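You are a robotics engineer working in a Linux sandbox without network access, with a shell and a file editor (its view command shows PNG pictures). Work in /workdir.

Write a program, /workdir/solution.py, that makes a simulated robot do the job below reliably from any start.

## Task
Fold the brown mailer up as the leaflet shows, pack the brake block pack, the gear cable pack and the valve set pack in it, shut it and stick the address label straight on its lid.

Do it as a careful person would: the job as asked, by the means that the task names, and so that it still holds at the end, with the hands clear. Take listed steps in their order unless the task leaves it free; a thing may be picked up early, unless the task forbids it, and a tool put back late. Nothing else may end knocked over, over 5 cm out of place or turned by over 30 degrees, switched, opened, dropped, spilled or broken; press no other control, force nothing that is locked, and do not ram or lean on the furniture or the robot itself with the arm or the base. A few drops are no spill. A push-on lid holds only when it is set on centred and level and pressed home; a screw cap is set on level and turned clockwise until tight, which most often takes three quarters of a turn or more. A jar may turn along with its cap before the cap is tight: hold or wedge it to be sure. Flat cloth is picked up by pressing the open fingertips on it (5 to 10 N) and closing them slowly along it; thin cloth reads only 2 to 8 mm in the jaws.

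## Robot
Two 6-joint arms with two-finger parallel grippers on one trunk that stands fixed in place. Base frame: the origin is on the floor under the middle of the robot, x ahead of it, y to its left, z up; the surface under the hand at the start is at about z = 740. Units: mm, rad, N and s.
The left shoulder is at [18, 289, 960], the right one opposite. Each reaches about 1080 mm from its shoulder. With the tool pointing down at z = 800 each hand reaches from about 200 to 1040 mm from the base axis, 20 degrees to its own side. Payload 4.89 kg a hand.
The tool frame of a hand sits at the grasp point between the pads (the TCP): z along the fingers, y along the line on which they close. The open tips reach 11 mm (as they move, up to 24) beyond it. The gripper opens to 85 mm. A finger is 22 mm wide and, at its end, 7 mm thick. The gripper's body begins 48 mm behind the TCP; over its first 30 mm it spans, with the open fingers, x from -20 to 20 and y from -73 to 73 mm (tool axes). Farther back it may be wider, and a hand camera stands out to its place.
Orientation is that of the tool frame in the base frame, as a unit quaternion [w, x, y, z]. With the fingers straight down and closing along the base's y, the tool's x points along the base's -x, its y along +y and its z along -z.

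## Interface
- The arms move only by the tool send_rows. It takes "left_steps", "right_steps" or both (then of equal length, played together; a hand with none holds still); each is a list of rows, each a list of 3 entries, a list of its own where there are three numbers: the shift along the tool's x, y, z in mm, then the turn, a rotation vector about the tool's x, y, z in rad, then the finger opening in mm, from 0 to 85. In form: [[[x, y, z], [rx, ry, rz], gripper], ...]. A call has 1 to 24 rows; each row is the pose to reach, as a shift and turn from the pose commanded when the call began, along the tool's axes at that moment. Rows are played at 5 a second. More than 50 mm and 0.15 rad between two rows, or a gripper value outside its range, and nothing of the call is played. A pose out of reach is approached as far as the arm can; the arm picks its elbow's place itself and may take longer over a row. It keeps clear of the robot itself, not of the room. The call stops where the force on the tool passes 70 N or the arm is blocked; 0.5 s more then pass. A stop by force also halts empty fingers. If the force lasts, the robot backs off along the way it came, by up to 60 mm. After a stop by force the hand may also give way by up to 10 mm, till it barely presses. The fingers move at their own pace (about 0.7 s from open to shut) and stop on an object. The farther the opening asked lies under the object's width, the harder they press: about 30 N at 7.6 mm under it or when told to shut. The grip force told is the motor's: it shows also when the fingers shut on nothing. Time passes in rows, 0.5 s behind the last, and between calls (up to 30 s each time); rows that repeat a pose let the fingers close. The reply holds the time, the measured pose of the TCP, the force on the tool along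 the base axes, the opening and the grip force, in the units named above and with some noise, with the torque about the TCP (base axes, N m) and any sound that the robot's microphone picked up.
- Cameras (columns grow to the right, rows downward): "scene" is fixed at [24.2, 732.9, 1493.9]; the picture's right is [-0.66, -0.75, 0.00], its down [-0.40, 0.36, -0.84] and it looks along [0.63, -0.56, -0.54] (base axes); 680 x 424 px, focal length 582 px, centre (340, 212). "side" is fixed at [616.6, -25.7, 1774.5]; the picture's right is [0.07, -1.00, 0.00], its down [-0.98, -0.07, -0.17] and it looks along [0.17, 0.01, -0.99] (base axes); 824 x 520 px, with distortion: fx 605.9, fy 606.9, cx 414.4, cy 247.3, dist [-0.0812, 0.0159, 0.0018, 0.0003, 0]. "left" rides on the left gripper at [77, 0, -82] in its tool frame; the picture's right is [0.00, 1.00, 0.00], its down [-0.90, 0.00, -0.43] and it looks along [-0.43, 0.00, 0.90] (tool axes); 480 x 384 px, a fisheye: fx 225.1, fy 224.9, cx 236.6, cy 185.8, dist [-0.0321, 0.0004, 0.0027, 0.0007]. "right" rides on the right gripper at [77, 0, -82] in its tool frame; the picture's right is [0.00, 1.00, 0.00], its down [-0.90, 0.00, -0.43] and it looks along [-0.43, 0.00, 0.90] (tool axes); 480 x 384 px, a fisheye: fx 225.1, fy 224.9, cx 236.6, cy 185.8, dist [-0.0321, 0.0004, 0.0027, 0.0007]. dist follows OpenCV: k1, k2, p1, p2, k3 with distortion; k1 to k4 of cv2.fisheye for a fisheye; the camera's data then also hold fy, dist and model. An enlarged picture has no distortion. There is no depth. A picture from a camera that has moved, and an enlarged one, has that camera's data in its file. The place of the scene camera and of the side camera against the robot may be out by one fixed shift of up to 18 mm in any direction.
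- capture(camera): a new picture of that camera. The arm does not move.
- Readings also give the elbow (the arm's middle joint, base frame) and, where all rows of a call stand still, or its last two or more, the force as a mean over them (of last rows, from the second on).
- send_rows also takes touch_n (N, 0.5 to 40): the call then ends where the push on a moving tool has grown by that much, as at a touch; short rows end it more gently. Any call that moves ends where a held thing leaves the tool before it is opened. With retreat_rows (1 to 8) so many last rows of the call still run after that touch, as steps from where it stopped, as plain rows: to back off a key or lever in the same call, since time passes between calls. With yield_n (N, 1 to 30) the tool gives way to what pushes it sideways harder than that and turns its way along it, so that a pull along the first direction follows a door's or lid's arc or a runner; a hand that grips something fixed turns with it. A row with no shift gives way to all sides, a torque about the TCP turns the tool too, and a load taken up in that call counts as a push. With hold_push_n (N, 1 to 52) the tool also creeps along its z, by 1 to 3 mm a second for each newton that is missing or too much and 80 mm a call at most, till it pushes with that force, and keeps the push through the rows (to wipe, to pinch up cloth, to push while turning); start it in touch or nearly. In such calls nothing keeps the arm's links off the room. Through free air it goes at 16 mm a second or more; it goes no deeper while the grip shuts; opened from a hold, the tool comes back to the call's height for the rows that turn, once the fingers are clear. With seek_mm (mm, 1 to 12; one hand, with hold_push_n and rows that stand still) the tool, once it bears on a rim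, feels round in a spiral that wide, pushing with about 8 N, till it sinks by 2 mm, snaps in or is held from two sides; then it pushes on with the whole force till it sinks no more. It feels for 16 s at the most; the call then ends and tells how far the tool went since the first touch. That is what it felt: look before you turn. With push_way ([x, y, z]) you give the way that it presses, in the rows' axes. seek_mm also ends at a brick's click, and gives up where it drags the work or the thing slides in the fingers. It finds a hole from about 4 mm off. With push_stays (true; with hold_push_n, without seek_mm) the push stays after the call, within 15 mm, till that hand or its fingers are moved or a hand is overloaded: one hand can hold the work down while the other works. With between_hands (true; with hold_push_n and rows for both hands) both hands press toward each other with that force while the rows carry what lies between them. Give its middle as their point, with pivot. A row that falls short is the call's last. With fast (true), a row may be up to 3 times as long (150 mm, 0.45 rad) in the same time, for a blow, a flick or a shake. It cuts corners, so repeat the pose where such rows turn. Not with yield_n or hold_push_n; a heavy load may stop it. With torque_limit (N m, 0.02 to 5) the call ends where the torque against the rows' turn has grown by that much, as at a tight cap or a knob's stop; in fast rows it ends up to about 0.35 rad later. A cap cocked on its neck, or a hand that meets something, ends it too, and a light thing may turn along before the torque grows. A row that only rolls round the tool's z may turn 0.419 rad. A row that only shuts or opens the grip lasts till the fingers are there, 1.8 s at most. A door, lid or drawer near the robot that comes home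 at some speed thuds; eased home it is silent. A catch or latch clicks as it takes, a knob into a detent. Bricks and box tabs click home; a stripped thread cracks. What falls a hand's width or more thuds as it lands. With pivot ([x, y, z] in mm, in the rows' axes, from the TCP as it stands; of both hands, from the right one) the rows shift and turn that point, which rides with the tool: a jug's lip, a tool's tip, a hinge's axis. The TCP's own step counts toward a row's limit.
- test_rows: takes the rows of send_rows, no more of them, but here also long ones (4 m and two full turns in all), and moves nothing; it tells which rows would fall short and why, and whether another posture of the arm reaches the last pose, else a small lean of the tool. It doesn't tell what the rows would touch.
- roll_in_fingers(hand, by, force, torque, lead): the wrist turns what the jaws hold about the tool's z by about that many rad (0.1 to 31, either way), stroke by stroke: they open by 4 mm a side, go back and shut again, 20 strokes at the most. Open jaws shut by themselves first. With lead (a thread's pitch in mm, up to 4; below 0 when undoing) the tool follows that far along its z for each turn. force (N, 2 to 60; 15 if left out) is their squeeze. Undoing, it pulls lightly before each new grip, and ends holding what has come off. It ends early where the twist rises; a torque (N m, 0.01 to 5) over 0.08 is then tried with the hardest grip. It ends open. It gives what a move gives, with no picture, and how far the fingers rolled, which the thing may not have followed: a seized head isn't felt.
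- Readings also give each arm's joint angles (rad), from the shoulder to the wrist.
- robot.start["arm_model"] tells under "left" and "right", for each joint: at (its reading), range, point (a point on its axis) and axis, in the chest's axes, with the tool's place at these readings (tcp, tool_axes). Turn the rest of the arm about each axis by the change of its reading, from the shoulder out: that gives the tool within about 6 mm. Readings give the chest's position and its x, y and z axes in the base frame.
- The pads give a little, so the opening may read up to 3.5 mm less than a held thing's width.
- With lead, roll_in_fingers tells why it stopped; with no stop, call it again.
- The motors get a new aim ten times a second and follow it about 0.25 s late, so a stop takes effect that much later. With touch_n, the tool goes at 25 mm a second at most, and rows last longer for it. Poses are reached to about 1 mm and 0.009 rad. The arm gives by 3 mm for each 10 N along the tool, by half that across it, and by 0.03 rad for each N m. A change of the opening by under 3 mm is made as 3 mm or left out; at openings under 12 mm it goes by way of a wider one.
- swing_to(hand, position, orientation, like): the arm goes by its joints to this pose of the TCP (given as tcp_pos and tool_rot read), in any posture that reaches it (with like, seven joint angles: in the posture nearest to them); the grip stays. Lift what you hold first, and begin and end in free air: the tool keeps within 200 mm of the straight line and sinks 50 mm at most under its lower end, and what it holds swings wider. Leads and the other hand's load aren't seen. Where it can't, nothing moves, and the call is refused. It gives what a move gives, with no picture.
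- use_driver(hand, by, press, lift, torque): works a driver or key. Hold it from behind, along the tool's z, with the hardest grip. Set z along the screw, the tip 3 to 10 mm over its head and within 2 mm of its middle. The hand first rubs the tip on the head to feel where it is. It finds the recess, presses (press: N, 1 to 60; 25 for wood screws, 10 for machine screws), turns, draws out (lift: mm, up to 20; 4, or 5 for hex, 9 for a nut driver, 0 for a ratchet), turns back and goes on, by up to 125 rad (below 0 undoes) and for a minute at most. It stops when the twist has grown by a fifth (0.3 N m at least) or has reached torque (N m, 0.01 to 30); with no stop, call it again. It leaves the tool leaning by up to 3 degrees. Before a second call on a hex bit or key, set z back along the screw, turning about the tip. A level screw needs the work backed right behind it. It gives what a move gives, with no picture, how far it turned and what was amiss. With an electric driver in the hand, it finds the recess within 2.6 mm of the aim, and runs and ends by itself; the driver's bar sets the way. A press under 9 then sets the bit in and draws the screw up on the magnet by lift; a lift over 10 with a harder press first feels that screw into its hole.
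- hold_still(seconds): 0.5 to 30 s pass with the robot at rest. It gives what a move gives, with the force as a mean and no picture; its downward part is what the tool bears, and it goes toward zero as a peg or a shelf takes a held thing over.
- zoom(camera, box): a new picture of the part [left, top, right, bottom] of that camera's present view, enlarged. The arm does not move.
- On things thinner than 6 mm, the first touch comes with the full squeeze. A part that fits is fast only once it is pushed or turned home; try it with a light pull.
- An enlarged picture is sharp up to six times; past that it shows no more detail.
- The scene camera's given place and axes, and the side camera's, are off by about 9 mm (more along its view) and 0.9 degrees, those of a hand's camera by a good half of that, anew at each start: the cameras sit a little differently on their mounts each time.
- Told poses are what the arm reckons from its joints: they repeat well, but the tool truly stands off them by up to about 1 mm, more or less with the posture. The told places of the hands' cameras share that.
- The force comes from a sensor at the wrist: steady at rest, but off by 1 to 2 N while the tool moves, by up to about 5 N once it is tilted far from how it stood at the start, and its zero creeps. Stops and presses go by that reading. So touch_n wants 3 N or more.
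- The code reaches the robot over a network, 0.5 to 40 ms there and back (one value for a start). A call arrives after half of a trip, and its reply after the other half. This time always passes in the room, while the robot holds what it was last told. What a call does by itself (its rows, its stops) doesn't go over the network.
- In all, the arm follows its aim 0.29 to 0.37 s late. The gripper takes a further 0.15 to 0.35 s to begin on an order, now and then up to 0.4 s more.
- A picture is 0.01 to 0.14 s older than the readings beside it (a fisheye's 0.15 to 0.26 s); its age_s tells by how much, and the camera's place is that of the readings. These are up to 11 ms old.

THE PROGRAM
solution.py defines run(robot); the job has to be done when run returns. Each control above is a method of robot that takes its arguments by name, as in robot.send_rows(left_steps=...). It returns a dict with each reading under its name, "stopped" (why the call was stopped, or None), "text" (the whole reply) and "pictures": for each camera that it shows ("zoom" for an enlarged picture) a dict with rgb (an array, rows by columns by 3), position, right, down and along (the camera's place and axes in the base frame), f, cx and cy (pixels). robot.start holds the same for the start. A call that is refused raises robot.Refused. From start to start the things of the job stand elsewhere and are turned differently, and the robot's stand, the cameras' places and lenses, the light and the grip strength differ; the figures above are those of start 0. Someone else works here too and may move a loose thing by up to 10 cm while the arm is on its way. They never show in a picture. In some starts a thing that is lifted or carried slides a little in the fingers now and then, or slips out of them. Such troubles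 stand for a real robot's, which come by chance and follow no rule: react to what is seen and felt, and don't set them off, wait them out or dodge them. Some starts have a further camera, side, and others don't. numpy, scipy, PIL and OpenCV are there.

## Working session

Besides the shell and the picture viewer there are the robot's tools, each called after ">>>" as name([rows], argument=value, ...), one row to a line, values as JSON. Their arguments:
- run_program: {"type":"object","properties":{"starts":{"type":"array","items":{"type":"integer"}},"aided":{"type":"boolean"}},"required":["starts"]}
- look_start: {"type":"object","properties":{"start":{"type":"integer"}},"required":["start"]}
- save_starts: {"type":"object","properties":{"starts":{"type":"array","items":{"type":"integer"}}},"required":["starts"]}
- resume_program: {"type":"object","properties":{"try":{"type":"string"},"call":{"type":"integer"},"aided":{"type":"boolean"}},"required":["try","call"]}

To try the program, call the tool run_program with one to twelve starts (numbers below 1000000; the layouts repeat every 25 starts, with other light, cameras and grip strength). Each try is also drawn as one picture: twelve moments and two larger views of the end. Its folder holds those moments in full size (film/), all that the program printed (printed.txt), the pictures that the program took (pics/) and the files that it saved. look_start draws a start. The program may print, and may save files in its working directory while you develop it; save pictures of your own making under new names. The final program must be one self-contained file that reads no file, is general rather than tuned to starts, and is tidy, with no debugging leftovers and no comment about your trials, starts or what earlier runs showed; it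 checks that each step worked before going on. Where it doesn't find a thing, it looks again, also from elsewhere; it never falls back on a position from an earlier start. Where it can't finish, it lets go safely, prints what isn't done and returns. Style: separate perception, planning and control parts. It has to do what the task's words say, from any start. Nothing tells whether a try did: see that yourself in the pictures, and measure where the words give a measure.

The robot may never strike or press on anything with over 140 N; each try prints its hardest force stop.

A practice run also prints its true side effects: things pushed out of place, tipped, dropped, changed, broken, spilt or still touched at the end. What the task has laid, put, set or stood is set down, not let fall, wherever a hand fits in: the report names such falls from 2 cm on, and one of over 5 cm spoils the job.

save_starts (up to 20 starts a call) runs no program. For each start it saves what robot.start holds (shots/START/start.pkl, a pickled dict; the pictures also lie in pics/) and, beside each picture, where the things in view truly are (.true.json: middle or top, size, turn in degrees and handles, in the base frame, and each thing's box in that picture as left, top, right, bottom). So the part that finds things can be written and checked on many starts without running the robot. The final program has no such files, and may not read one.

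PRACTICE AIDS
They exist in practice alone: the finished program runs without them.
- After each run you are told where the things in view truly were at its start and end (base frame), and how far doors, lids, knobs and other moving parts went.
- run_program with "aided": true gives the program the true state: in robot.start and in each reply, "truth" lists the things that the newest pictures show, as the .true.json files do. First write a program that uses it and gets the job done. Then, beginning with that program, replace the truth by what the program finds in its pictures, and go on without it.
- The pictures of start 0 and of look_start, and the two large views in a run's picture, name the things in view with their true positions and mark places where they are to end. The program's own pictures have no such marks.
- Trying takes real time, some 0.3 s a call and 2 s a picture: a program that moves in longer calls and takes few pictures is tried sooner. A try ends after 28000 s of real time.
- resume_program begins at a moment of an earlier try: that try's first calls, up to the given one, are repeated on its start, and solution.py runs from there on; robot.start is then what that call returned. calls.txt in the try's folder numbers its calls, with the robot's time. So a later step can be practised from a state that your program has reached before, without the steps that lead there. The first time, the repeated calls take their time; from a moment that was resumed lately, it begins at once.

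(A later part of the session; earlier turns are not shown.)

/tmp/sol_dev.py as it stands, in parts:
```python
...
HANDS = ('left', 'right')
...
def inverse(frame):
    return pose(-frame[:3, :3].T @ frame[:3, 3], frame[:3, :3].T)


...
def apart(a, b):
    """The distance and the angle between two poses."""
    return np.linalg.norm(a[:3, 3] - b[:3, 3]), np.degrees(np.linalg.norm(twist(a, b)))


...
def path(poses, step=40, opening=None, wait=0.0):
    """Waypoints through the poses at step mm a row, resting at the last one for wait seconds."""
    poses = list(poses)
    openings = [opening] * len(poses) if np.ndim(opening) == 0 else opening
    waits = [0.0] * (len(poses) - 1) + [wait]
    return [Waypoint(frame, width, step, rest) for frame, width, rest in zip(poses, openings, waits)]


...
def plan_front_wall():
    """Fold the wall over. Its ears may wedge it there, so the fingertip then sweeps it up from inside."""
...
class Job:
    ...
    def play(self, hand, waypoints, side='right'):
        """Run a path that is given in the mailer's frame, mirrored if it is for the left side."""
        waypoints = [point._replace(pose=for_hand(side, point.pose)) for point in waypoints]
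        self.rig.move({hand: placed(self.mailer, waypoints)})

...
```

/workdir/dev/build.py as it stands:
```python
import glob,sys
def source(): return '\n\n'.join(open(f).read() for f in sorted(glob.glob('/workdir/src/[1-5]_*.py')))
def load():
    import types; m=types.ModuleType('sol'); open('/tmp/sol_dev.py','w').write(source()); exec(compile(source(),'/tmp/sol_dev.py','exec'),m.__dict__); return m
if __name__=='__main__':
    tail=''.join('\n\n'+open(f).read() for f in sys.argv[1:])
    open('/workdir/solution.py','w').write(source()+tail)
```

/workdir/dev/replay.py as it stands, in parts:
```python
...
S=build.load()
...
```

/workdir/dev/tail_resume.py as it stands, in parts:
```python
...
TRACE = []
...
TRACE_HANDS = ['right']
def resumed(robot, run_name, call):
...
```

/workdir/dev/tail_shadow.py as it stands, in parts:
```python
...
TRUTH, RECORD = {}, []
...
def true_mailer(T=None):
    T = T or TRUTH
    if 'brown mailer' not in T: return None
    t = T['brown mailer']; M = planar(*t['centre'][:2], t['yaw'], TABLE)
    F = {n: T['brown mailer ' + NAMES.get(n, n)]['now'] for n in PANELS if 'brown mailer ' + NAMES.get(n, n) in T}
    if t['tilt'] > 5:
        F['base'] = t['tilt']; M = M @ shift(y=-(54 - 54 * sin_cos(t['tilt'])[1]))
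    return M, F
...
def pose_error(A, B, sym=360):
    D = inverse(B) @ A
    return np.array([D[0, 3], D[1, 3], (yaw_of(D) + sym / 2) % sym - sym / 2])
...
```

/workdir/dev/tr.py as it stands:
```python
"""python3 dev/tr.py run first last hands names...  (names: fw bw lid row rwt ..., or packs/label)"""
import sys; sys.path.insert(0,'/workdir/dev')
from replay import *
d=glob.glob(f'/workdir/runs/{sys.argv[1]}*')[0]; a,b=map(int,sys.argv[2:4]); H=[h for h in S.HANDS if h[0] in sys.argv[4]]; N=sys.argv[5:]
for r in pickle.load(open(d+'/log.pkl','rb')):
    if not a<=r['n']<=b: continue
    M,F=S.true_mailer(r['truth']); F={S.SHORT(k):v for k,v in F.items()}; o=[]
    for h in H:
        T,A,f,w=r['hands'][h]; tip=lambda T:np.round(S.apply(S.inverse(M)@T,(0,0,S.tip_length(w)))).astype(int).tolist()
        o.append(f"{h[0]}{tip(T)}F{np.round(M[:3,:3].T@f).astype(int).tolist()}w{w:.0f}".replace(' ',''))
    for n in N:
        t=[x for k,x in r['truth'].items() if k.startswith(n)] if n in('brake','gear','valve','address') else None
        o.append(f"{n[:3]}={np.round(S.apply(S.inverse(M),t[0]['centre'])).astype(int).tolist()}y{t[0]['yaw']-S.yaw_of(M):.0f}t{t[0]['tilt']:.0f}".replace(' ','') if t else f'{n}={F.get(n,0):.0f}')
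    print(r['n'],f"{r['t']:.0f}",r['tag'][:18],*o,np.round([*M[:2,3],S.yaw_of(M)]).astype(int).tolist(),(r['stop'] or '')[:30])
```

>>> run_program(starts=[91,93,95,76,82,88], aided=true)

```text
start 91: the program ran to its end; ended at 923 s after 407 calls; force stops 1, the hardest at 70 N; side effects: none; picture: runs/090_start91/film.png
truly, at the start (base frame, mm): brown mailer middle [739.0, -6.0, 741.0], turned -90.0 degrees; brake block pack middle [760.0, -255.0, 749.0], turned 16.0 degrees; brown mailer inside top [743.0, -6.0, 743.0], turned -90.0 degrees; gear cable pack middle [895.0, -358.0, 748.0], turned 79.0 degrees; valve set pack middle [885.0, -227.0, 748.0], turned -135.0 degrees; address label middle [871.0, 358.0, 800.0], turned -109.0 degrees; brown mailer left front ear middle [658.0, 108.0, 741.0], turned to -0.0 degrees (shut 90.0, open 0.0); brown mailer left inner wall middle [741.0, 182.0, 741.0], turned to 0.0 degrees (shut 90.0, open 0.0); brown mailer left wall top middle [740.0, 150.0, 741.0], turned to 0.0 degrees (shut 90.0, open 0.0); brown mailer left outer wall middle [740.0, 117.0, 741.0], turned to -0.0 degrees (shut 90.0, open 0.0); brown mailer front wall middle [656.0, -5.0, 741.0], turned to 0.0 degrees (shut 90.0, open 0.0); brown mailer right front ear middle [656.0, -119.0, 741.0], turned to -0.0 degrees (shut 90.0, open 0.0); brown mailer left back ear middle [822.0, 107.0, 741.0], turned to 0.0 degrees (shut 90.0, open 0.0); brown mailer right inner wall middle [738.0, -194.0, 741.0], turned to 0.0 degrees (shut 90.0, open 0.0); brown mailer right wall top middle [738.0, -162.0, 741.0], turned to 0.0 degrees (shut 90.0, open 0.0); brown mailer right outer wall middle [738.0, -129.0, 741.0], turned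 to -0.0 degrees (shut 90.0, open 0.0)
truly, at the end (base frame, mm): brown mailer middle [651.0, 30.0, 741.0], turned -90.0 degrees; brake block pack middle [655.0, 75.0, 752.0], turned -1.0 degrees; brown mailer inside top [655.0, 30.0, 743.0], turned -90.0 degrees; gear cable pack middle [658.0, -17.0, 751.0], turned -1.0 degrees; valve set pack middle [658.0, 33.0, 751.0], turned 179.0 degrees; address label middle [651.0, 12.0, 800.0], turned -90.0 degrees; brown mailer right wall top middle [651.0, -60.0, 800.0], turned to 94.5 degrees (shut 90.0, open 0.0); brown mailer left wall top middle [652.0, 120.0, 800.0], turned to 92.9 degrees (shut 90.0, open 0.0); brown mailer right outer wall middle [650.0, -63.0, 771.0], turned to 89.6 degrees (shut 90.0, open 0.0); brown mailer right front ear middle [620.0, -60.0, 770.0], turned to 89.5 degrees (shut 90.0, open 0.0); brown mailer left outer wall middle [652.0, 124.0, 771.0], turned to 89.5 degrees (shut 90.0, open 0.0); brown mailer left front ear middle [621.0, 121.0, 770.0], turned to 89.5 degrees (shut 90.0, open 0.0); brown mailer right lid wing middle [652.0, -51.0, 777.0], turned to 91.5 degrees (shut 90.0, open 0.0); brown mailer right inner wall middle [651.0, -56.0, 771.0], turned to 84.8 degrees (shut 90.0, open 0.0); brown mailer left lid wing middle [653.0, 112.0, 777.0], turned to 90.2 degrees (shut 90.0, open 0.0); brown mailer left inner wall middle [652.0, 117.0, 771.0], turned to 86.4 degrees (shut 90.0, open 0.0)
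truly, parts that move: brown mailer left front ear turns from 90 (shut) to 0 (open) degrees: -0 at the start, -77.1 to 157.5 on the way, 89.5 at the end; brown mailer left inner wall turns from 90 (shut) to 0 (open) degrees: 0 at the start, 0 to 104 on the way, 86.4 at the end; brown mailer left wall top turns from 90 (shut) to 0 (open) degrees: 0 at the start, -0.7 to 99.6 on the way, 92.9 at the end; brown mailer left outer wall turns from 90 (shut) to 0 (open) degrees: -0 at the start, -0 to 90.4 on the way, 89.5 at the end; brown mailer front wall turns from 90 (shut) to 0 (open) degrees: 0 at the start, 0 to 160.7 on the way, 89.3 at the end; brown mailer right front ear turns from 90 (shut) to 0 (open) degrees: -0 at the start, -77.1 to 153.7 on the way, 89.5 at the end; brown mailer left back ear turns from 90 (shut) to 0 (open) degrees: 0 at the start, -19.6 to 147 on the way, 89.5 at the end; brown mailer right inner wall turns from 90 (shut) to 0 (open) degrees: 0 at the start, 0 to 99.6 on the way, 84.8 at the end
[0] find the; [40] bring the; [61] fold front;   [82] STOP stopped in row 24 (left hand): the force on the tool passed its limit at 70 N (the reading
Starting a step over: stopped in row 24 (left hand): the force on the tool passed its limit at 70 N (the readings are from after the stop); the commanded pose is now the measured one
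  [87] BAD mailer  (0.5 -0.1 -0.1) fw=48/70 | true fw=70 lfe=-1 rfe=-1 
[109] fold back; [139] fold the; [171] fold side; [244] put packs; [328] fold the; [368] shut the; [385] stick label; The mailer is folded, packed, shut and labelled.
[407] t=923 end

start 93: the program ran to its end; ended at 883 s after 382 calls; force stops 0; side effects: none; picture: runs/090_start93/film.png
truly, at the start (base frame, mm): brown mailer middle [762.0, -54.0, 741.0], turned -122.0 degrees; brake block pack middle [895.0, -463.0, 749.0], turned 28.0 degrees; brown mailer inside top [765.0, -56.0, 743.0], turned -122.0 degrees; gear cable pack middle [725.0, -404.0, 748.0], turned 96.0 degrees; valve set pack middle [790.0, -340.0, 748.0], turned 87.0 degrees; address label middle [951.0, 307.0, 800.0], turned -121.0 degrees; brown mailer front wall middle [691.0, -11.0, 741.0], turned to 0.0 degrees (shut 90.0, open 0.0); brown mailer left front ear middle [751.0, 86.0, 741.0], turned to -0.0 degrees (shut 90.0, open 0.0); brown mailer right front ear middle [632.0, -108.0, 741.0], turned to -0.0 degrees (shut 90.0, open 0.0); brown mailer right inner wall middle [664.0, -215.0, 741.0], turned to 0.0 degrees (shut 90.0, open 0.0); brown mailer left outer wall middle [826.0, 51.0, 741.0], turned to -0.0 degrees (shut 90.0, open 0.0); brown mailer left wall top middle [843.0, 79.0, 741.0], turned to 0.0 degrees (shut 90.0, open 0.0); brown mailer right wall top middle [680.0, -187.0, 741.0], turned to 0.0 degrees (shut 90.0, open 0.0); brown mailer left inner wall middle [860.0, 106.0, 741.0], turned to 0.0 degrees (shut 90.0, open 0.0); brown mailer right outer wall middle [698.0, -159.0, 741.0], turned to -0.0 degrees (shut 90.0, open 0.0); brown mailer right back ear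 middle [772.0, -194.0, 741.0], turned to 0.0 degrees (shut 90.0, open 0.0)
truly, at the end (base frame, mm): brown mailer middle [703.0, 0.0, 741.0], turned -91.0 degrees; brake block pack middle [711.0, 47.0, 752.0], turned -2.0 degrees; brown mailer inside top [707.0, 0.0, 743.0], turned -91.0 degrees; gear cable pack middle [707.0, -45.0, 751.0], turned -1.0 degrees; valve set pack middle [709.0, 5.0, 751.0], turned -2.0 degrees; address label middle [704.0, -18.0, 800.0], turned -91.0 degrees; brown mailer right wall top middle [701.0, -91.0, 800.0], turned to 93.1 degrees (shut 90.0, open 0.0); brown mailer left wall top middle [705.0, 90.0, 800.0], turned to 93.6 degrees (shut 90.0, open 0.0); brown mailer right outer wall middle [701.0, -94.0, 771.0], turned to 89.5 degrees (shut 90.0, open 0.0); brown mailer right front ear middle [670.0, -90.0, 770.0], turned to 89.5 degrees (shut 90.0, open 0.0); brown mailer left front ear middle [675.0, 90.0, 770.0], turned to 89.5 degrees (shut 90.0, open 0.0); brown mailer left outer wall middle [705.0, 93.0, 771.0], turned to 89.5 degrees (shut 90.0, open 0.0); brown mailer right lid wing middle [702.0, -82.0, 777.0], turned to 91.4 degrees (shut 90.0, open 0.0); brown mailer right inner wall middle [701.0, -87.0, 771.0], turned to 86.2 degrees (shut 90.0, open 0.0); brown mailer left lid wing middle [706.0, 82.0, 777.0], turned to 90.0 degrees (shut 90.0, open 0.0); brown mailer left inner wall middle [705.0, 86.0, 771.0], turned to 85.7 degrees (shut 90.0, open 0.0)
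truly, parts that move: brown mailer front wall turns from 90 (shut) to 0 (open) degrees: 0 at the start, 0 to 160.5 on the way, 89.3 at the end; brown mailer left front ear turns from 90 (shut) to 0 (open) degrees: -0 at the start, -76.3 to 154.3 on the way, 89.5 at the end; brown mailer right front ear turns from 90 (shut) to 0 (open) degrees: -0 at the start, -76.3 to 154.6 on the way, 89.5 at the end; brown mailer right inner wall turns from 90 (shut) to 0 (open) degrees: 0 at the start, 0 to 99.9 on the way, 86.2 at the end; brown mailer left outer wall turns from 90 (shut) to 0 (open) degrees: -0 at the start, -0 to 90.4 on the way, 89.5 at the end; brown mailer left wall top turns from 90 (shut) to 0 (open) degrees: 0 at the start, -0.7 to 99.3 on the way, 93.6 at the end; brown mailer right wall top turns from 90 (shut) to 0 (open) degrees: 0 at the start, 0 to 98.2 on the way, 93.1 at the end; brown mailer left inner wall turns from 90 (shut) to 0 (open) degrees: 0 at the start, 0 to 102.4 on the way, 85.7 at the end
[0] find the; [40] bring the; [75] fold front; [103] fold back; [133] fold the; [165] fold side; [229] put packs; [304] fold the; [344] shut the; [360] stick label; The mailer is folded, packed, shut and labelled.
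[382] t=882 end

start 95: the program ran to its end; ended at 938 s after 431 calls; force stops 0; side effects: none; picture: runs/090_start95/film.png
truly, at the start (base frame, mm): brown mailer middle [784.0, 73.0, 741.0], turned -54.0 degrees; brake block pack middle [662.0, -266.0, 749.0], turned 153.0 degrees; brown mailer inside top [787.0, 75.0, 743.0], turned -54.0 degrees; gear cable pack middle [684.0, -160.0, 748.0], turned -34.0 degrees; valve set pack middle [779.0, -324.0, 748.0], turned -94.0 degrees; address label middle [761.0, 355.0, 800.0], turned -68.0 degrees; brown mailer left front ear middle [651.0, 118.0, 741.0], turned to -0.0 degrees (shut 90.0, open 0.0); brown mailer left inner wall middle [674.0, 226.0, 741.0], turned to 0.0 degrees (shut 90.0, open 0.0); brown mailer left wall top middle [693.0, 200.0, 741.0], turned to 0.0 degrees (shut 90.0, open 0.0); brown mailer left outer wall middle [712.0, 173.0, 741.0], turned to -0.0 degrees (shut 90.0, open 0.0); brown mailer front wall middle [716.0, 24.0, 741.0], turned to 0.0 degrees (shut 90.0, open 0.0); brown mailer left back ear middle [784.0, 213.0, 741.0], turned to 0.0 degrees (shut 90.0, open 0.0); label stand middle [791.0, 367.0, 770.0], turned -68.0 degrees; brown mailer back wall middle [852.0, 122.0, 741.0], turned to -0.0 degrees (shut 90.0, open 0.0); brown mailer left lid wing middle [859.0, 254.0, 741.0], turned to 0.0 degrees (shut 90.0, open 0.0); brown mailer right front ear middle [783.0, -67.0, 741.0], turned to -0.0 degrees (shut 90.0, open 0.0)
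truly, at the end (base frame, mm): brown mailer middle [648.0, 0.0, 741.0], turned -90.0 degrees; brake block pack middle [655.0, 50.0, 752.0], turned 180.0 degrees; brown mailer inside top [652.0, 0.0, 743.0], turned -90.0 degrees; gear cable pack middle [654.0, -43.0, 751.0], turned -1.0 degrees; valve set pack middle [652.0, 6.0, 751.0], turned 179.0 degrees; address label middle [648.0, -18.0, 800.0], turned -91.0 degrees; brown mailer right wall top middle [647.0, -90.0, 801.0], turned to 85.6 degrees (shut 90.0, open 0.0); brown mailer left wall top middle [649.0, 90.0, 800.0], turned to 93.0 degrees (shut 90.0, open 0.0); brown mailer right outer wall middle [647.0, -93.0, 771.0], turned to 89.5 degrees (shut 90.0, open 0.0); brown mailer left outer wall middle [649.0, 94.0, 771.0], turned to 89.5 degrees (shut 90.0, open 0.0); brown mailer right front ear middle [617.0, -90.0, 770.0], turned to 89.5 degrees (shut 90.0, open 0.0); brown mailer left front ear middle [618.0, 90.0, 770.0], turned to 89.5 degrees (shut 90.0, open 0.0); brown mailer right lid wing middle [648.0, -82.0, 777.0], turned to 89.3 degrees (shut 90.0, open 0.0); brown mailer right inner wall middle [647.0, -86.0, 772.0], turned to 93.7 degrees (shut 90.0, open 0.0); brown mailer left lid wing middle [649.0, 82.0, 777.0], turned to 89.8 degrees (shut 90.0, open 0.0); brown mailer left inner wall middle [649.0, 86.0, 771.0], turned to 86.3 degrees (shut 90.0, open 0.0)
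truly, parts that move: brown mailer left front ear turns from 90 (shut) to 0 (open) degrees: -0 at the start, -76 to 155.7 on the way, 89.5 at the end; brown mailer left inner wall turns from 90 (shut) to 0 (open) degrees: 0 at the start, 0 to 101.5 on the way, 86.3 at the end; brown mailer left wall top turns from 90 (shut) to 0 (open) degrees: 0 at the start, -0.7 to 99.5 on the way, 93 at the end; brown mailer left outer wall turns from 90 (shut) to 0 (open) degrees: -0 at the start, -0 to 90.4 on the way, 89.5 at the end; brown mailer front wall turns from 90 (shut) to 0 (open) degrees: 0 at the start, 0 to 160.4 on the way, 89.3 at the end; brown mailer left back ear turns from 90 (shut) to 0 (open) degrees: 0 at the start, -20.3 to 146.1 on the way, 89.5 at the end; brown mailer back wall turns from 90 (shut) to 0 (open) degrees: -0 at the start, -0 to 146.9 on the way, 91 at the end; brown mailer left lid wing turns from 90 (shut) to 0 (open) degrees: 0 at the start, 0 to 158.1 on the way, 89.8 at the end
[0] find the; [40] bring the; [119] fold front; [147] fold back; [177] fold the; [209] fold side; [281] put packs; [354] fold the; [394] shut the; [409] stick label; The mailer is folded, packed, shut and labelled.
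[431] t=938 end

start 76: the program ran to its end; ended at 863 s after 375 calls; force stops 0; side effects: none; picture: runs/090_start76/film.png
truly, at the start (base frame, mm): brown mailer middle [717.0, 28.0, 741.0], turned -91.0 degrees; brake block pack middle [856.0, -219.0, 749.0], turned -95.0 degrees; brown mailer inside top [721.0, 28.0, 743.0], turned -91.0 degrees; gear cable pack middle [743.0, -317.0, 748.0], turned 106.0 degrees; valve set pack middle [935.0, -322.0, 748.0], turned 75.0 degrees; address label middle [708.0, 331.0, 800.0], turned -59.0 degrees; brown mailer left front ear middle [637.0, 143.0, 741.0], turned to -0.0 degrees (shut 90.0, open 0.0); brown mailer left inner wall middle [720.0, 216.0, 741.0], turned to 0.0 degrees (shut 90.0, open 0.0); brown mailer left wall top middle [720.0, 184.0, 741.0], turned to 0.0 degrees (shut 90.0, open 0.0); brown mailer left outer wall middle [719.0, 151.0, 741.0], turned to -0.0 degrees (shut 90.0, open 0.0); label stand middle [736.0, 347.0, 770.0], turned -59.0 degrees; brown mailer front wall middle [633.0, 30.0, 741.0], turned to 0.0 degrees (shut 90.0, open 0.0); brown mailer left back ear middle [801.0, 140.0, 741.0], turned to 0.0 degrees (shut 90.0, open 0.0); brown mailer back wall middle [800.0, 27.0, 741.0], turned to -0.0 degrees (shut 90.0, open 0.0); brown mailer left lid wing middle [885.0, 129.0, 741.0], turned to 0.0 degrees (shut 90.0, open 0.0); brown mailer right front ear middle [632.0, -84.0, 741.0], turned to -0.0 degrees (shut 90.0, open 0.0)
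truly, at the end (base frame, mm): brown mailer middle [654.0, 30.0, 741.0], turned -91.0 degrees; brake block pack middle [663.0, 79.0, 752.0], turned 178.0 degrees; brown mailer inside top [658.0, 30.0, 743.0], turned -91.0 degrees; gear cable pack middle [660.0, -15.0, 751.0], turned -1.0 degrees; valve set pack middle [661.0, 35.0, 751.0], turned -1.0 degrees; address label middle [653.0, 12.0, 800.0], turned -91.0 degrees; brown mailer right wall top middle [653.0, -60.0, 800.0], turned to 93.4 degrees (shut 90.0, open 0.0); brown mailer left wall top middle [656.0, 121.0, 800.0], turned to 92.5 degrees (shut 90.0, open 0.0); label stand middle [735.0, 347.0, 770.0], turned -59.0 degrees; brown mailer right outer wall middle [653.0, -63.0, 771.0], turned to 89.5 degrees (shut 90.0, open 0.0); brown mailer right front ear middle [622.0, -59.0, 770.0], turned to 89.5 degrees (shut 90.0, open 0.0); brown mailer left outer wall middle [656.0, 124.0, 771.0], turned to 89.5 degrees (shut 90.0, open 0.0); brown mailer left front ear middle [625.0, 121.0, 770.0], turned to 89.5 degrees (shut 90.0, open 0.0); brown mailer right lid wing middle [654.0, -52.0, 777.0], turned to 89.2 degrees (shut 90.0, open 0.0); brown mailer right inner wall middle [653.0, -56.0, 771.0], turned to 85.9 degrees (shut 90.0, open 0.0); brown mailer left lid wing middle [657.0, 112.0, 777.0], turned to 90.1 degrees (shut 90.0, open 0.0)
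truly, parts that move: brown mailer left front ear turns from 90 (shut) to 0 (open) degrees: -0 at the start, -76 to 155 on the way, 89.5 at the end; brown mailer left inner wall turns from 90 (shut) to 0 (open) degrees: 0 at the start, 0 to 104 on the way, 86.7 at the end; brown mailer left wall top turns from 90 (shut) to 0 (open) degrees: 0 at the start, -0.7 to 99.6 on the way, 92.5 at the end; brown mailer left outer wall turns from 90 (shut) to 0 (open) degrees: -0 at the start, -0 to 90.4 on the way, 89.5 at the end; brown mailer front wall turns from 90 (shut) to 0 (open) degrees: 0 at the start, 0 to 160.4 on the way, 89.3 at the end; brown mailer left back ear turns from 90 (shut) to 0 (open) degrees: 0 at the start, -21.5 to 147.5 on the way, 89.5 at the end; brown mailer back wall turns from 90 (shut) to 0 (open) degrees: -0 at the start, -0 to 147.3 on the way, 91 at the end; brown mailer left lid wing turns from 90 (shut) to 0 (open) degrees: 0 at the start, 0 to 158.6 on the way, 90.1 at the end
[0] find the; [40] bring the; [61] fold front; [89] fold back; [119] fold the; [151] fold side; [222] put packs; [297] fold the; [337] shut the; [353] stick label; The mailer is folded, packed, shut and labelled.
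[375] t=862 end

start 82: the program ran to its end; ended at 872 s after 394 calls; force stops 0; side effects: none; picture: runs/090_start82/film.png
truly, at the start (base frame, mm): brown mailer middle [741.0, 47.0, 741.0], turned -101.0 degrees; brake block pack middle [1019.0, -172.0, 749.0], turned 82.0 degrees; brown mailer inside top [745.0, 47.0, 743.0], turned -101.0 degrees; gear cable pack middle [835.0, -184.0, 748.0], turned 175.0 degrees; valve set pack middle [828.0, -316.0, 748.0], turned 113.0 degrees; address label middle [877.0, 320.0, 800.0], turned -129.0 degrees; brown mailer left inner wall middle [777.0, 232.0, 741.0], turned to 0.0 degrees (shut 90.0, open 0.0); brown mailer left wall top middle [770.0, 200.0, 741.0], turned to 0.0 degrees (shut 90.0, open 0.0); brown mailer right inner wall middle [705.0, -137.0, 741.0], turned to 0.0 degrees (shut 90.0, open 0.0); brown mailer left front ear middle [682.0, 175.0, 741.0], turned to -0.0 degrees (shut 90.0, open 0.0); label stand middle [902.0, 300.0, 770.0], turned -129.0 degrees; brown mailer left outer wall middle [764.0, 168.0, 741.0], turned to -0.0 degrees (shut 90.0, open 0.0); brown mailer right wall top middle [711.0, -106.0, 741.0], turned to 0.0 degrees (shut 90.0, open 0.0); brown mailer right front ear middle [639.0, -49.0, 741.0], turned to -0.0 degrees (shut 90.0, open 0.0); brown mailer right outer wall middle [717.0, -73.0, 741.0], turned to -0.0 degrees (shut 90.0, open 0.0); brown mailer left back ear middle [843.0, 143.0, 741.0], turned to 0.0 degrees (shut 90.0, open 0.0)
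truly, at the end (base frame, mm): brown mailer middle [703.0, 59.0, 741.0], turned -90.0 degrees; brake block pack middle [707.0, 106.0, 752.0], turned 0.0 degrees; brown mailer inside top [707.0, 59.0, 743.0], turned -90.0 degrees; gear cable pack middle [708.0, 13.0, 751.0], turned -180.0 degrees; valve set pack middle [709.0, 63.0, 751.0], turned 180.0 degrees; address label middle [703.0, 41.0, 800.0], turned -89.0 degrees; brown mailer right wall top middle [703.0, -31.0, 800.0], turned to 94.2 degrees (shut 90.0, open 0.0); brown mailer left wall top middle [702.0, 149.0, 800.0], turned to 93.4 degrees (shut 90.0, open 0.0); brown mailer right outer wall middle [703.0, -34.0, 771.0], turned to 89.6 degrees (shut 90.0, open 0.0); brown mailer right front ear middle [672.0, -31.0, 770.0], turned to 89.5 degrees (shut 90.0, open 0.0); brown mailer left outer wall middle [702.0, 153.0, 771.0], turned to 89.5 degrees (shut 90.0, open 0.0); brown mailer left front ear middle [671.0, 149.0, 770.0], turned to 89.5 degrees (shut 90.0, open 0.0); brown mailer right lid wing middle [704.0, -23.0, 777.0], turned to 89.6 degrees (shut 90.0, open 0.0); brown mailer right inner wall middle [703.0, -27.0, 771.0], turned to 85.1 degrees (shut 90.0, open 0.0); brown mailer left lid wing middle [703.0, 141.0, 777.0], turned to 90.7 degrees (shut 90.0, open 0.0); brown mailer left inner wall middle [702.0, 146.0, 771.0], turned to 85.9 degrees (shut 90.0, open 0.0)
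truly, parts that move: brown mailer left inner wall turns from 90 (shut) to 0 (open) degrees: 0 at the start, 0 to 99.9 on the way, 85.9 at the end; brown mailer left wall top turns from 90 (shut) to 0 (open) degrees: 0 at the start, -0.7 to 99.6 on the way, 93.4 at the end; brown mailer right inner wall turns from 90 (shut) to 0 (open) degrees: 0 at the start, -0.1 to 100 on the way, 85.1 at the end; brown mailer left front ear turns from 90 (shut) to 0 (open) degrees: -0 at the start, -74.6 to 155 on the way, 89.5 at the end; brown mailer left outer wall turns from 90 (shut) to 0 (open) degrees: -0 at the start, -0 to 90.4 on the way, 89.5 at the end; brown mailer right wall top turns from 90 (shut) to 0 (open) degrees: 0 at the start, 0 to 99 on the way, 94.2 at the end; brown mailer right front ear turns from 90 (shut) to 0 (open) degrees: -0 at the start, -74.6 to 153.7 on the way, 89.5 at the end; brown mailer right outer wall turns from 90 (shut) to 0 (open) degrees: -0 at the start, -0 to 90.4 on the way, 89.6 at the end
[0] find the; [40] bring the; [47] fold front; [75] fold back; [105] fold the; [137] fold side; [209] put packs; [317] fold the; [357] shut the; [372] stick label; The mailer is folded, packed, shut and labelled.
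[394] t=872 end

start 88: the program ran to its end; ended at 837 s after 381 calls; force stops 0; side effects: none; picture: runs/090_start88/film.png
truly, at the start (base frame, mm): brown mailer middle [682.0, 117.0, 741.0], turned -87.0 degrees; brake block pack middle [671.0, -225.0, 749.0], turned 115.0 degrees; brown mailer inside top [686.0, 117.0, 743.0], turned -87.0 degrees; gear cable pack middle [762.0, -349.0, 748.0], turned -130.0 degrees; valve set pack middle [811.0, -86.0, 748.0], turned 10.0 degrees; address label middle [874.0, 416.0, 800.0], turned -82.0 degrees; brown mailer left front ear middle [593.0, 226.0, 741.0], turned to -0.0 degrees (shut 90.0, open 0.0); brown mailer left inner wall middle [671.0, 305.0, 741.0], turned to 0.0 degrees (shut 90.0, open 0.0); brown mailer left wall top middle [673.0, 273.0, 741.0], turned to 0.0 degrees (shut 90.0, open 0.0); brown mailer left outer wall middle [675.0, 240.0, 741.0], turned to -0.0 degrees (shut 90.0, open 0.0); brown mailer front wall middle [598.0, 112.0, 741.0], turned to -0.0 degrees (shut 90.0, open 0.0); brown mailer left back ear middle [757.0, 235.0, 741.0], turned to 0.0 degrees (shut 90.0, open 0.0); brown mailer right front ear middle [606.0, -1.0, 741.0], turned to -0.0 degrees (shut 90.0, open 0.0); brown mailer right inner wall middle [692.0, -71.0, 741.0], turned to 0.0 degrees (shut 90.0, open 0.0); brown mailer back wall middle [765.0, 122.0, 741.0], turned to -0.0 degrees (shut 90.0, open 0.0); brown mailer right wall top middle [690.0, -38.0, 741.0], turned to 0.0 degrees (shut 90.0, open 0.0)
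truly, at the end (base frame, mm): brown mailer middle [653.0, 63.0, 741.0], turned -91.0 degrees; brake block pack middle [659.0, 109.0, 752.0], turned 180.0 degrees; brown mailer inside top [657.0, 63.0, 743.0], turned -91.0 degrees; gear cable pack middle [658.0, 16.0, 751.0], turned 180.0 degrees; valve set pack middle [658.0, 65.0, 751.0], turned -1.0 degrees; address label middle [652.0, 45.0, 800.0], turned -91.0 degrees; brown mailer right wall top middle [651.0, -27.0, 800.0], turned to 94.2 degrees (shut 90.0, open 0.0); brown mailer left wall top middle [654.0, 153.0, 800.0], turned to 93.2 degrees (shut 90.0, open 0.0); brown mailer right outer wall middle [651.0, -31.0, 771.0], turned to 89.6 degrees (shut 90.0, open 0.0); brown mailer left outer wall middle [654.0, 156.0, 771.0], turned to 89.5 degrees (shut 90.0, open 0.0); brown mailer left front ear middle [623.0, 153.0, 770.0], turned to 89.5 degrees (shut 90.0, open 0.0); brown mailer right front ear middle [621.0, -27.0, 770.0], turned to 89.5 degrees (shut 90.0, open 0.0); brown mailer right lid wing middle [652.0, -20.0, 777.0], turned to 89.0 degrees (shut 90.0, open 0.0); brown mailer left lid wing middle [655.0, 144.0, 777.0], turned to 90.8 degrees (shut 90.0, open 0.0); brown mailer right inner wall middle [651.0, -24.0, 771.0], turned to 85.1 degrees (shut 90.0, open 0.0); brown mailer left inner wall middle [654.0, 149.0, 771.0], turned to 86.1 degrees (shut 90.0, open 0.0)
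truly, parts that move: brown mailer left front ear turns from 90 (shut) to 0 (open) degrees: -0 at the start, -75.3 to 156 on the way, 89.5 at the end; brown mailer left inner wall turns from 90 (shut) to 0 (open) degrees: 0 at the start, 0 to 99.9 on the way, 86.1 at the end; brown mailer left wall top turns from 90 (shut) to 0 (open) degrees: 0 at the start, -0.7 to 99.6 on the way, 93.2 at the end; brown mailer left outer wall turns from 90 (shut) to 0 (open) degrees: -0 at the start, -0 to 90.4 on the way, 89.5 at the end; brown mailer front wall turns from 90 (shut) to 0 (open) degrees: -0 at the start, -0 to 160.2 on the way, 89.3 at the end; brown mailer left back ear turns from 90 (shut) to 0 (open) degrees: 0 at the start, -20 to 148.1 on the way, 89.5 at the end; brown mailer right front ear turns from 90 (shut) to 0 (open) degrees: -0 at the start, -75.3 to 154.2 on the way, 89.5 at the end; brown mailer right inner wall turns from 90 (shut) to 0 (open) degrees: 0 at the start, 0 to 99.9 on the way, 85.1 at the end
[0] find the; [40] bring the; [80] fold front; [107] fold back; [136] fold the; [168] fold side; [232] put packs; [304] fold the; [344] shut the; [359] stick label; The mailer is folded, packed, shut and labelled.
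[381] t=837 end
```

```bash
cd /workdir; python3 dev/build.py; python3 dev/tr.py 090_start91 76 84 rl fw bw rfe lfe low row; python3 - <<'E'
import pickle,sys
sys.path.insert(0,'dev')
from replay import *
L=pickle.load(open('runs/090_start91/log.pkl','rb'))
for r in L:
    if 80<=r['n']<=82:
        M,F=S.true_mailer(r['truth'])
        for h in S.HANDS:
            T,A,f,w=r['hands'][h]; print(r['n'],h,np.round(T[:3,3],1),np.round(A[:3,3],1),f,w, r['truth']['brown mailer']['tilt'])
E
cat > /tmp/t.py <<'E'
def run(robot):
    job = resumed(robot, '090_start91', 81); TRACE[:] = ['front wall', 'left front ear', 'right front ear', 'left outer wall', 'base', 'back wall']; TRACE_HANDS[:] = ['left', 'right']
    L = [r for r in pickle.load(open('/workdir/runs/090_start91/log.pkl', 'rb')) if r['n'] == 81][0]
    for h in HANDS: job.rig.aim[h] = job.rig.commanded[h] = L['hands'][h][1]
    R = [r for r in RECORD if r['method'] == 'mailer'][-1]
    W = plan_front_wall()
    k = min(range(len(W) // 2), key=lambda i: apart(job.mailer @ W[i].pose, job.rig.aim['right'])[0])
    job.mailer = job.rig.aim['right'] @ inverse(W[k].pose); print(k, pose_error(job.mailer, true_mailer()[0]))
    job.play('right', W[k + 1:k + 19])
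    for w in W[k + 19:k + 27]: job.play('right', [w])
E
python3 dev/build.py dev/tail_shadow.py dev/tail_resume.py /tmp/t.py
```

```text
76 142 feel/hold l[-14,25,10]F[1,1,2]w0 r[236,-38,190]F[-1,-1,1]w0 fw=1 bw=27 rfe=0 lfe=0 low=1 row=1 [625, 2, -89] stopped in row 10 (left hand):
77 144 bear_down/hold l[-14,25,9]F[1,-4,21]w0 r[236,-38,190]F[-1,-1,1]w0 fw=1 bw=27 rfe=0 lfe=0 low=1 row=1 [625, 2, -89] 
78 145 bear_down/hold l[-14,25,9]F[1,-5,23]w0 r[236,-39,190]F[0,-1,1]w0 fw=1 bw=27 rfe=0 lfe=0 low=1 row=1 [625, 2, -89] 
81 151 attempt l[-14,25,10]F[2,-2,24]w0 r[37,-108,16]F[3,-5,-5]w0 fw=26 bw=27 rfe=0 lfe=0 low=1 row=1 [626, 2, -89] 
82 157 attempt l[-16,22,10]F[-1,-1,5]w0 r[36,-24,38]F[1,-2,3]w0 fw=136 bw=26 rfe=-6 lfe=-6 low=1 row=0 [630, 2, -88] stopped in row 24 (left hand):
83 160 let_go/attempt l[-56,1,62]F[2,1,0]w0 r[32,-83,105]F[0,-1,0]w0 fw=70 bw=25 rfe=-1 lfe=-1 low=0 row=-0 [667, 5, -85] 
84 163 go_home/let_go l[-238,-57,189]F[1,0,0]w0 r[229,-97,189]F[0,-1,1]w0 fw=70 bw=25 rfe=-1 lfe=-1 low=0 row=-0 [667, 5, -85] 
81 left [654.9  31.8 768.2] [653.8  31.6 757.8] [-2.0, -1.9, 23.6] 0.0 2
81 right [501.4 -36.9 772.7] [503.  -36.3 773.1] [-4.8, -2.7, -5.3] 0.0 2
82 left [655.7  33.6 767.9] [653.8  31.6 757.8] [-0.9, 0.6, 4.9] 0.0 0
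82 right [600.5 -35.1 801.6] [605.5 -35.4 792.7] [-1.7, -0.8, 3.1] 0.0 0
```

>>> resume_program(try="090_start91", call=81, aided=true)

```text
start 91: the program ran to its end; ended at 164 s after 10 calls; force stops 0; side effects: order box is still touched; order box front is still touched; picture: runs/091_start91/film.png
truly, at the start (base frame, mm): brown mailer middle [739.0, -6.0, 741.0], turned -90.0 degrees; brake block pack middle [760.0, -255.0, 749.0], turned 16.0 degrees; brown mailer inside top [743.0, -6.0, 743.0], turned -90.0 degrees; gear cable pack middle [895.0, -358.0, 748.0], turned 79.0 degrees; valve set pack middle [885.0, -227.0, 748.0], turned -135.0 degrees; address label middle [871.0, 358.0, 800.0], turned -109.0 degrees; brown mailer left front ear middle [658.0, 108.0, 741.0], turned to -0.0 degrees (shut 90.0, open 0.0); brown mailer left inner wall middle [741.0, 182.0, 741.0], turned to 0.0 degrees (shut 90.0, open 0.0); brown mailer left wall top middle [740.0, 150.0, 741.0], turned to 0.0 degrees (shut 90.0, open 0.0); brown mailer left outer wall middle [740.0, 117.0, 741.0], turned to -0.0 degrees (shut 90.0, open 0.0); brown mailer front wall middle [656.0, -5.0, 741.0], turned to 0.0 degrees (shut 90.0, open 0.0); brown mailer right front ear middle [656.0, -119.0, 741.0], turned to -0.0 degrees (shut 90.0, open 0.0); brown mailer left back ear middle [822.0, 107.0, 741.0], turned to 0.0 degrees (shut 90.0, open 0.0); brown mailer right inner wall middle [738.0, -194.0, 741.0], turned to 0.0 degrees (shut 90.0, open 0.0); brown mailer right wall top middle [738.0, -162.0, 741.0], turned to 0.0 degrees (shut 90.0, open 0.0); brown mailer right outer wall middle [738.0, -129.0, 741.0], turned to -0.0 degrees (shut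 90.0, open 0.0)
truly, at the end (base frame, mm): brown mailer middle [627.0, 2.0, 741.0], turned -89.0 degrees; brake block pack middle [760.0, -255.0, 749.0], turned 16.0 degrees; brown mailer inside top [631.0, 2.0, 743.0], turned -89.0 degrees; gear cable pack middle [895.0, -358.0, 748.0], turned 79.0 degrees; valve set pack middle [885.0, -227.0, 748.0], turned -135.0 degrees; address label middle [871.0, 358.0, 800.0], turned -109.0 degrees; brown mailer front wall middle [599.0, 2.0, 755.0], turned to 153.4 degrees (shut 90.0, open 0.0); brown mailer back wall middle [708.0, 3.0, 755.0], turned to 26.4 degrees (shut 90.0, open 0.0); brown mailer right front ear middle [592.0, -104.0, 770.0], turned to -50.4 degrees (shut 90.0, open 0.0); brown mailer left back ear middle [704.0, 117.0, 754.0], turned to 0.2 degrees (shut 90.0, open 0.0); brown mailer right outer wall middle [629.0, -121.0, 742.0], turned to 0.1 degrees (shut 90.0, open 0.0); brown mailer left front ear middle [588.0, 106.0, 770.0], turned to -50.4 degrees (shut 90.0, open 0.0); brown mailer left outer wall middle [625.0, 125.0, 742.0], turned to 0.1 degrees (shut 90.0, open 0.0); brown mailer right wall top middle [630.0, -154.0, 742.0], turned to -0.0 degrees (shut 90.0, open 0.0); brown mailer right back ear middle [708.0, -110.0, 754.0], turned to 0.1 degrees (shut 90.0, open 0.0); brown mailer lid middle [781.0, 5.0, 791.0], turned to 0.1 degrees (shut 90.0, open 0.0)
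truly, parts that move: brown mailer left front ear turns from 90 (shut) to 0 (open) degrees: -0 at the start, -50.4 to -0 on the way, -50.4 at the end; brown mailer left inner wall turns from 90 (shut) to 0 (open) degrees: 0 at the start, 0 to 0.1 on the way, 0.1 at the end; brown mailer left wall top turns from 90 (shut) to 0 (open) degrees: 0 at the start, -0.2 to 0 on the way, -0.2 at the end; brown mailer left outer wall turns from 90 (shut) to 0 (open) degrees: -0 at the start, -0 to 1 on the way, 0.1 at the end; brown mailer front wall turns from 90 (shut) to 0 (open) degrees: 0 at the start, 0 to 153.4 on the way, 153.4 at the end; brown mailer right front ear turns from 90 (shut) to 0 (open) degrees: -0 at the start, -50.4 to 0.1 on the way, -50.4 at the end; brown mailer left back ear turns from 90 (shut) to 0 (open) degrees: 0 at the start, 0 to 0.2 on the way, 0.2 at the end; brown mailer right inner wall turns from 90 (shut) to 0 (open) degrees: 0 at the start, 0 to 0 on the way, -0 at the end
12 [-0.84525882 -0.81864021 -0.44762656]
   83 l[-14,25,9]F[2,0,21]w0 r[37,-40,49]F[1,-4,0]w0 [627.0, 2.0] -89.0 fw=118 lfe=0 rfe=0 low=1 base=0 bw=26
   84 l[-14,25,9]F[2,0,21]w0 r[36,-36,47]F[0,-3,0]w0 [627.0, 2.0] -89.0 fw=123 lfe=0 rfe=0 low=1 base=0 bw=26
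   85 l[-14,25,9]F[2,1,22]w0 r[37,-31,45]F[0,-3,0]w0 [627.0, 2.0] -89.0 fw=128 lfe=0 rfe=0 low=0 base=0 bw=26
   86 l[-14,25,9]F[2,0,21]w0 r[37,-27,42]F[-1,-4,1]w0 [627.0, 2.0] -89.0 fw=133 lfe=-0 rfe=-0 low=0 base=0 bw=26
   87 l[-14,25,9]F[2,1,21]w0 r[37,-24,40]F[0,-5,2]w0 [627.0, 2.0] -89.0 fw=136 lfe=-3 rfe=-3 low=0 base=0 bw=26
   88 l[-14,25,9]F[2,1,21]w0 r[37,-21,37]F[0,-7,4]w0 [627.0, 2.0] -89.0 fw=140 lfe=-10 rfe=-10 low=0 base=0 bw=26
   89 l[-14,25,9]F[2,1,21]w0 r[37,-18,33]F[3,-9,7]w0 [627.0, 2.0] -89.0 fw=144 lfe=-20 rfe=-20 low=0 base=0 bw=26
   90 l[-15,25,9]F[2,1,20]w0 r[37,-16,30]F[1,-9,9]w0 [627.0, 2.0] -89.0 fw=148 lfe=-30 rfe=-30 low=0 base=0 bw=26
   91 l[-15,25,9]F[2,2,21]w0 r[37,-13,26]F[1,-8,8]w0 [627.0, 2.0] -89.0 fw=153 lfe=-50 rfe=-50 low=0 base=0 bw=26
```

```bash
cd /workdir; cat > /tmp/t.py <<'E'
def run(robot):
    job = resumed(robot, '090_start91', 81); TRACE[:] = ['front wall', 'left front ear', 'right front ear', 'left outer wall', 'base', 'back wall']; TRACE_HANDS[:] = ['left', 'right']
    L = [r for r in pickle.load(open('/workdir/runs/090_start91/log.pkl', 'rb')) if r['n'] == 81][0]
    for h in HANDS: job.rig.aim[h] = job.rig.commanded[h] = L['hands'][h][1]
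    W = plan_front_wall()
    k = min(range(len(W) // 2), key=lambda i: apart(job.mailer @ W[i].pose, job.rig.aim['right'])[0])
    job.mailer = job.rig.aim['right'] @ inverse(W[k].pose)
    job.play('right', W[k + 1:k + 25])
    for i in range(6):
        job.play('right', W[k + 24:k + 12:-1][:12 - i]); job.play('right', W[k + 14 + i:k + 25])
E
python3 dev/build.py dev/tail_shadow.py dev/tail_resume.py /tmp/t.py
```

```text
(no output)
```

>>> resume_program(try="090_start91", call=81, aided=true)

```text
start 91: the program ran to its end; ended at 189 s after 14 calls; force stops 0; side effects: order box is still touched; order box front is still touched; picture: runs/092_start91/film.png
truly, at the start (base frame, mm): brown mailer middle [739.0, -6.0, 741.0], turned -90.0 degrees; brake block pack middle [760.0, -255.0, 749.0], turned 16.0 degrees; brown mailer inside top [743.0, -6.0, 743.0], turned -90.0 degrees; gear cable pack middle [895.0, -358.0, 748.0], turned 79.0 degrees; valve set pack middle [885.0, -227.0, 748.0], turned -135.0 degrees; address label middle [871.0, 358.0, 800.0], turned -109.0 degrees; brown mailer left front ear middle [658.0, 108.0, 741.0], turned to -0.0 degrees (shut 90.0, open 0.0); brown mailer left inner wall middle [741.0, 182.0, 741.0], turned to 0.0 degrees (shut 90.0, open 0.0); brown mailer left wall top middle [740.0, 150.0, 741.0], turned to 0.0 degrees (shut 90.0, open 0.0); brown mailer left outer wall middle [740.0, 117.0, 741.0], turned to -0.0 degrees (shut 90.0, open 0.0); brown mailer front wall middle [656.0, -5.0, 741.0], turned to 0.0 degrees (shut 90.0, open 0.0); brown mailer right front ear middle [656.0, -119.0, 741.0], turned to -0.0 degrees (shut 90.0, open 0.0); brown mailer left back ear middle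 [822.0, 107.0, 741.0], turned to 0.0 degrees (shut 90.0, open 0.0); brown mailer right inner wall middle [738.0, -194.0, 741.0], turned to 0.0 degrees (shut 90.0, open 0.0); brown mailer right wall top middle [738.0, -162.0, 741.0], turned to 0.0 degrees (shut 90.0, open 0.0); brown mailer right outer wall middle [738.0, -129.0, 741.0], turned to -0.0 degrees (shut 90.0, open 0.0)
truly, at the end (base frame, mm): brown mailer middle [628.0, 2.0, 741.0], turned -89.0 degrees; brake block pack middle [760.0, -255.0, 749.0], turned 16.0 degrees; brown mailer inside top [632.0, 2.0, 743.0], turned -89.0 degrees; gear cable pack middle [895.0, -358.0, 748.0], turned 79.0 degrees; valve set pack middle [885.0, -227.0, 748.0], turned -135.0 degrees; address label middle [871.0, 358.0, 800.0], turned -109.0 degrees; brown mailer front wall middle [597.0, 1.0, 758.0], turned to 144.8 degrees (shut 90.0, open 0.0); brown mailer back wall middle [708.0, 4.0, 755.0], turned to 26.5 degrees (shut 90.0, open 0.0); brown mailer right front ear middle [594.0, -111.0, 765.0], turned to -21.8 degrees (shut 90.0, open 0.0); brown mailer left back ear middle [704.0, 117.0, 754.0], turned to 0.2 degrees (shut 90.0, open 0.0); brown mailer left outer wall middle [625.0, 125.0, 742.0], turned to 0.1 degrees (shut 90.0, open 0.0); brown mailer right outer wall middle [630.0, -121.0, 742.0], turned to 0.1 degrees (shut 90.0, open 0.0); brown mailer left front ear middle [589.0, 113.0, 765.0], turned to -21.8 degrees (shut 90.0, open 0.0); brown mailer lid middle [781.0, 5.0, 791.0], turned to 0.1 degrees (shut 90.0, open 0.0); brown mailer left wall top middle [624.0, 158.0, 742.0], turned to -0.2 degrees (shut 90.0, open 0.0); brown mailer right wall top middle [631.0, -154.0, 742.0], turned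 to -0.0 degrees (shut 90.0, open 0.0)
truly, parts that move: brown mailer left front ear turns from 90 (shut) to 0 (open) degrees: -0 at the start, -22.1 to -0 on the way, -21.8 at the end; brown mailer left inner wall turns from 90 (shut) to 0 (open) degrees: 0 at the start, 0 to 0 on the way, 0 at the end; brown mailer left wall top turns from 90 (shut) to 0 (open) degrees: 0 at the start, -0.2 to 0 on the way, -0.2 at the end; brown mailer left outer wall turns from 90 (shut) to 0 (open) degrees: -0 at the start, -0 to 0.7 on the way, 0.1 at the end; brown mailer front wall turns from 90 (shut) to 0 (open) degrees: 0 at the start, 0 to 144.9 on the way, 144.8 at the end; brown mailer right front ear turns from 90 (shut) to 0 (open) degrees: -0 at the start, -22.1 to 0.1 on the way, -21.8 at the end; brown mailer left back ear turns from 90 (shut) to 0 (open) degrees: 0 at the start, 0 to 0.2 on the way, 0.2 at the end; brown mailer right inner wall turns from 90 (shut) to 0 (open) degrees: 0 at the start, 0 to 0 on the way, 0 at the end
   83 l[-14,25,9]F[2,2,20]w0 r[37,-19,33]F[1,-10,8]w0 [627.0, 2.0] -89.0 fw=144 lfe=-17 rfe=-17 low=0 base=0 bw=26
   84 l[-14,25,9]F[2,1,21]w0 r[37,-62,52]F[1,-1,-1]w0 [627.0, 2.0] -89.0 fw=93 lfe=-6 rfe=-6 low=0 base=0 bw=26
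   85 l[-14,25,9]F[2,2,20]w0 r[37,-18,33]F[1,-8,7]w0 [627.0, 2.0] -89.0 fw=144 lfe=-21 rfe=-21 low=0 base=0 bw=26
   86 l[-14,25,9]F[2,1,21]w0 r[36,-58,53]F[1,-1,0]w0 [627.0, 2.0] -89.0 fw=98 lfe=-7 rfe=-7 low=0 base=0 bw=26
   87 l[-14,25,9]F[2,2,20]w0 r[37,-18,32]F[1,-8,7]w0 [627.0, 2.0] -89.0 fw=145 lfe=-21 rfe=-21 low=0 base=0 bw=26
   88 l[-15,25,9]F[2,1,21]w0 r[37,-54,52]F[0,-1,0]w0 [627.0, 2.0] -89.0 fw=103 lfe=-8 rfe=-8 low=0 base=0 bw=26
   89 l[-15,25,9]F[2,2,20]w0 r[37,-19,32]F[1,-8,7]w0 [627.0, 2.0] -89.0 fw=145 lfe=-21 rfe=-21 low=0 base=0 bw=26
   90 l[-15,25,9]F[2,2,21]w0 r[37,-49,51]F[0,-1,0]w0 [627.0, 2.0] -89.0 fw=107 lfe=-9 rfe=-9 low=0 base=0 bw=26
   91 l[-15,24,9]F[2,2,20]w0 r[37,-19,32]F[1,-8,6]w0 [628.0, 2.0] -89.0 fw=145 lfe=-22 rfe=-22 low=0 base=0 bw=26
   92 l[-15,24,9]F[2,2,21]w0 r[37,-46,50]F[1,-1,0]w0 [628.0, 2.0] -89.0 fw=112 lfe=-9 rfe=-9 low=0 base=0 bw=26
   93 l[-15,24,9]F[2,2,21]w0 r[37,-19,32]F[1,-7,6]w0 [628.0, 2.0] -89.0 fw=145 lfe=-22 rfe=-22 low=0 base=0 bw=26
   94 l[-15,24,9]F[2,2,21]w0 r[37,-41,49]F[0,-1,1]w0 [628.0, 2.0] -89.0 fw=118 lfe=-10 rfe=-10 low=0 base=0 bw=26
   95 l[-15,24,9]F[2,2,20]w0 r[37,-20,32]F[1,-8,6]w0 [628.0, 2.0] -89.0 fw=145 lfe=-22 rfe=-22 low=0 base=0 bw=26
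```

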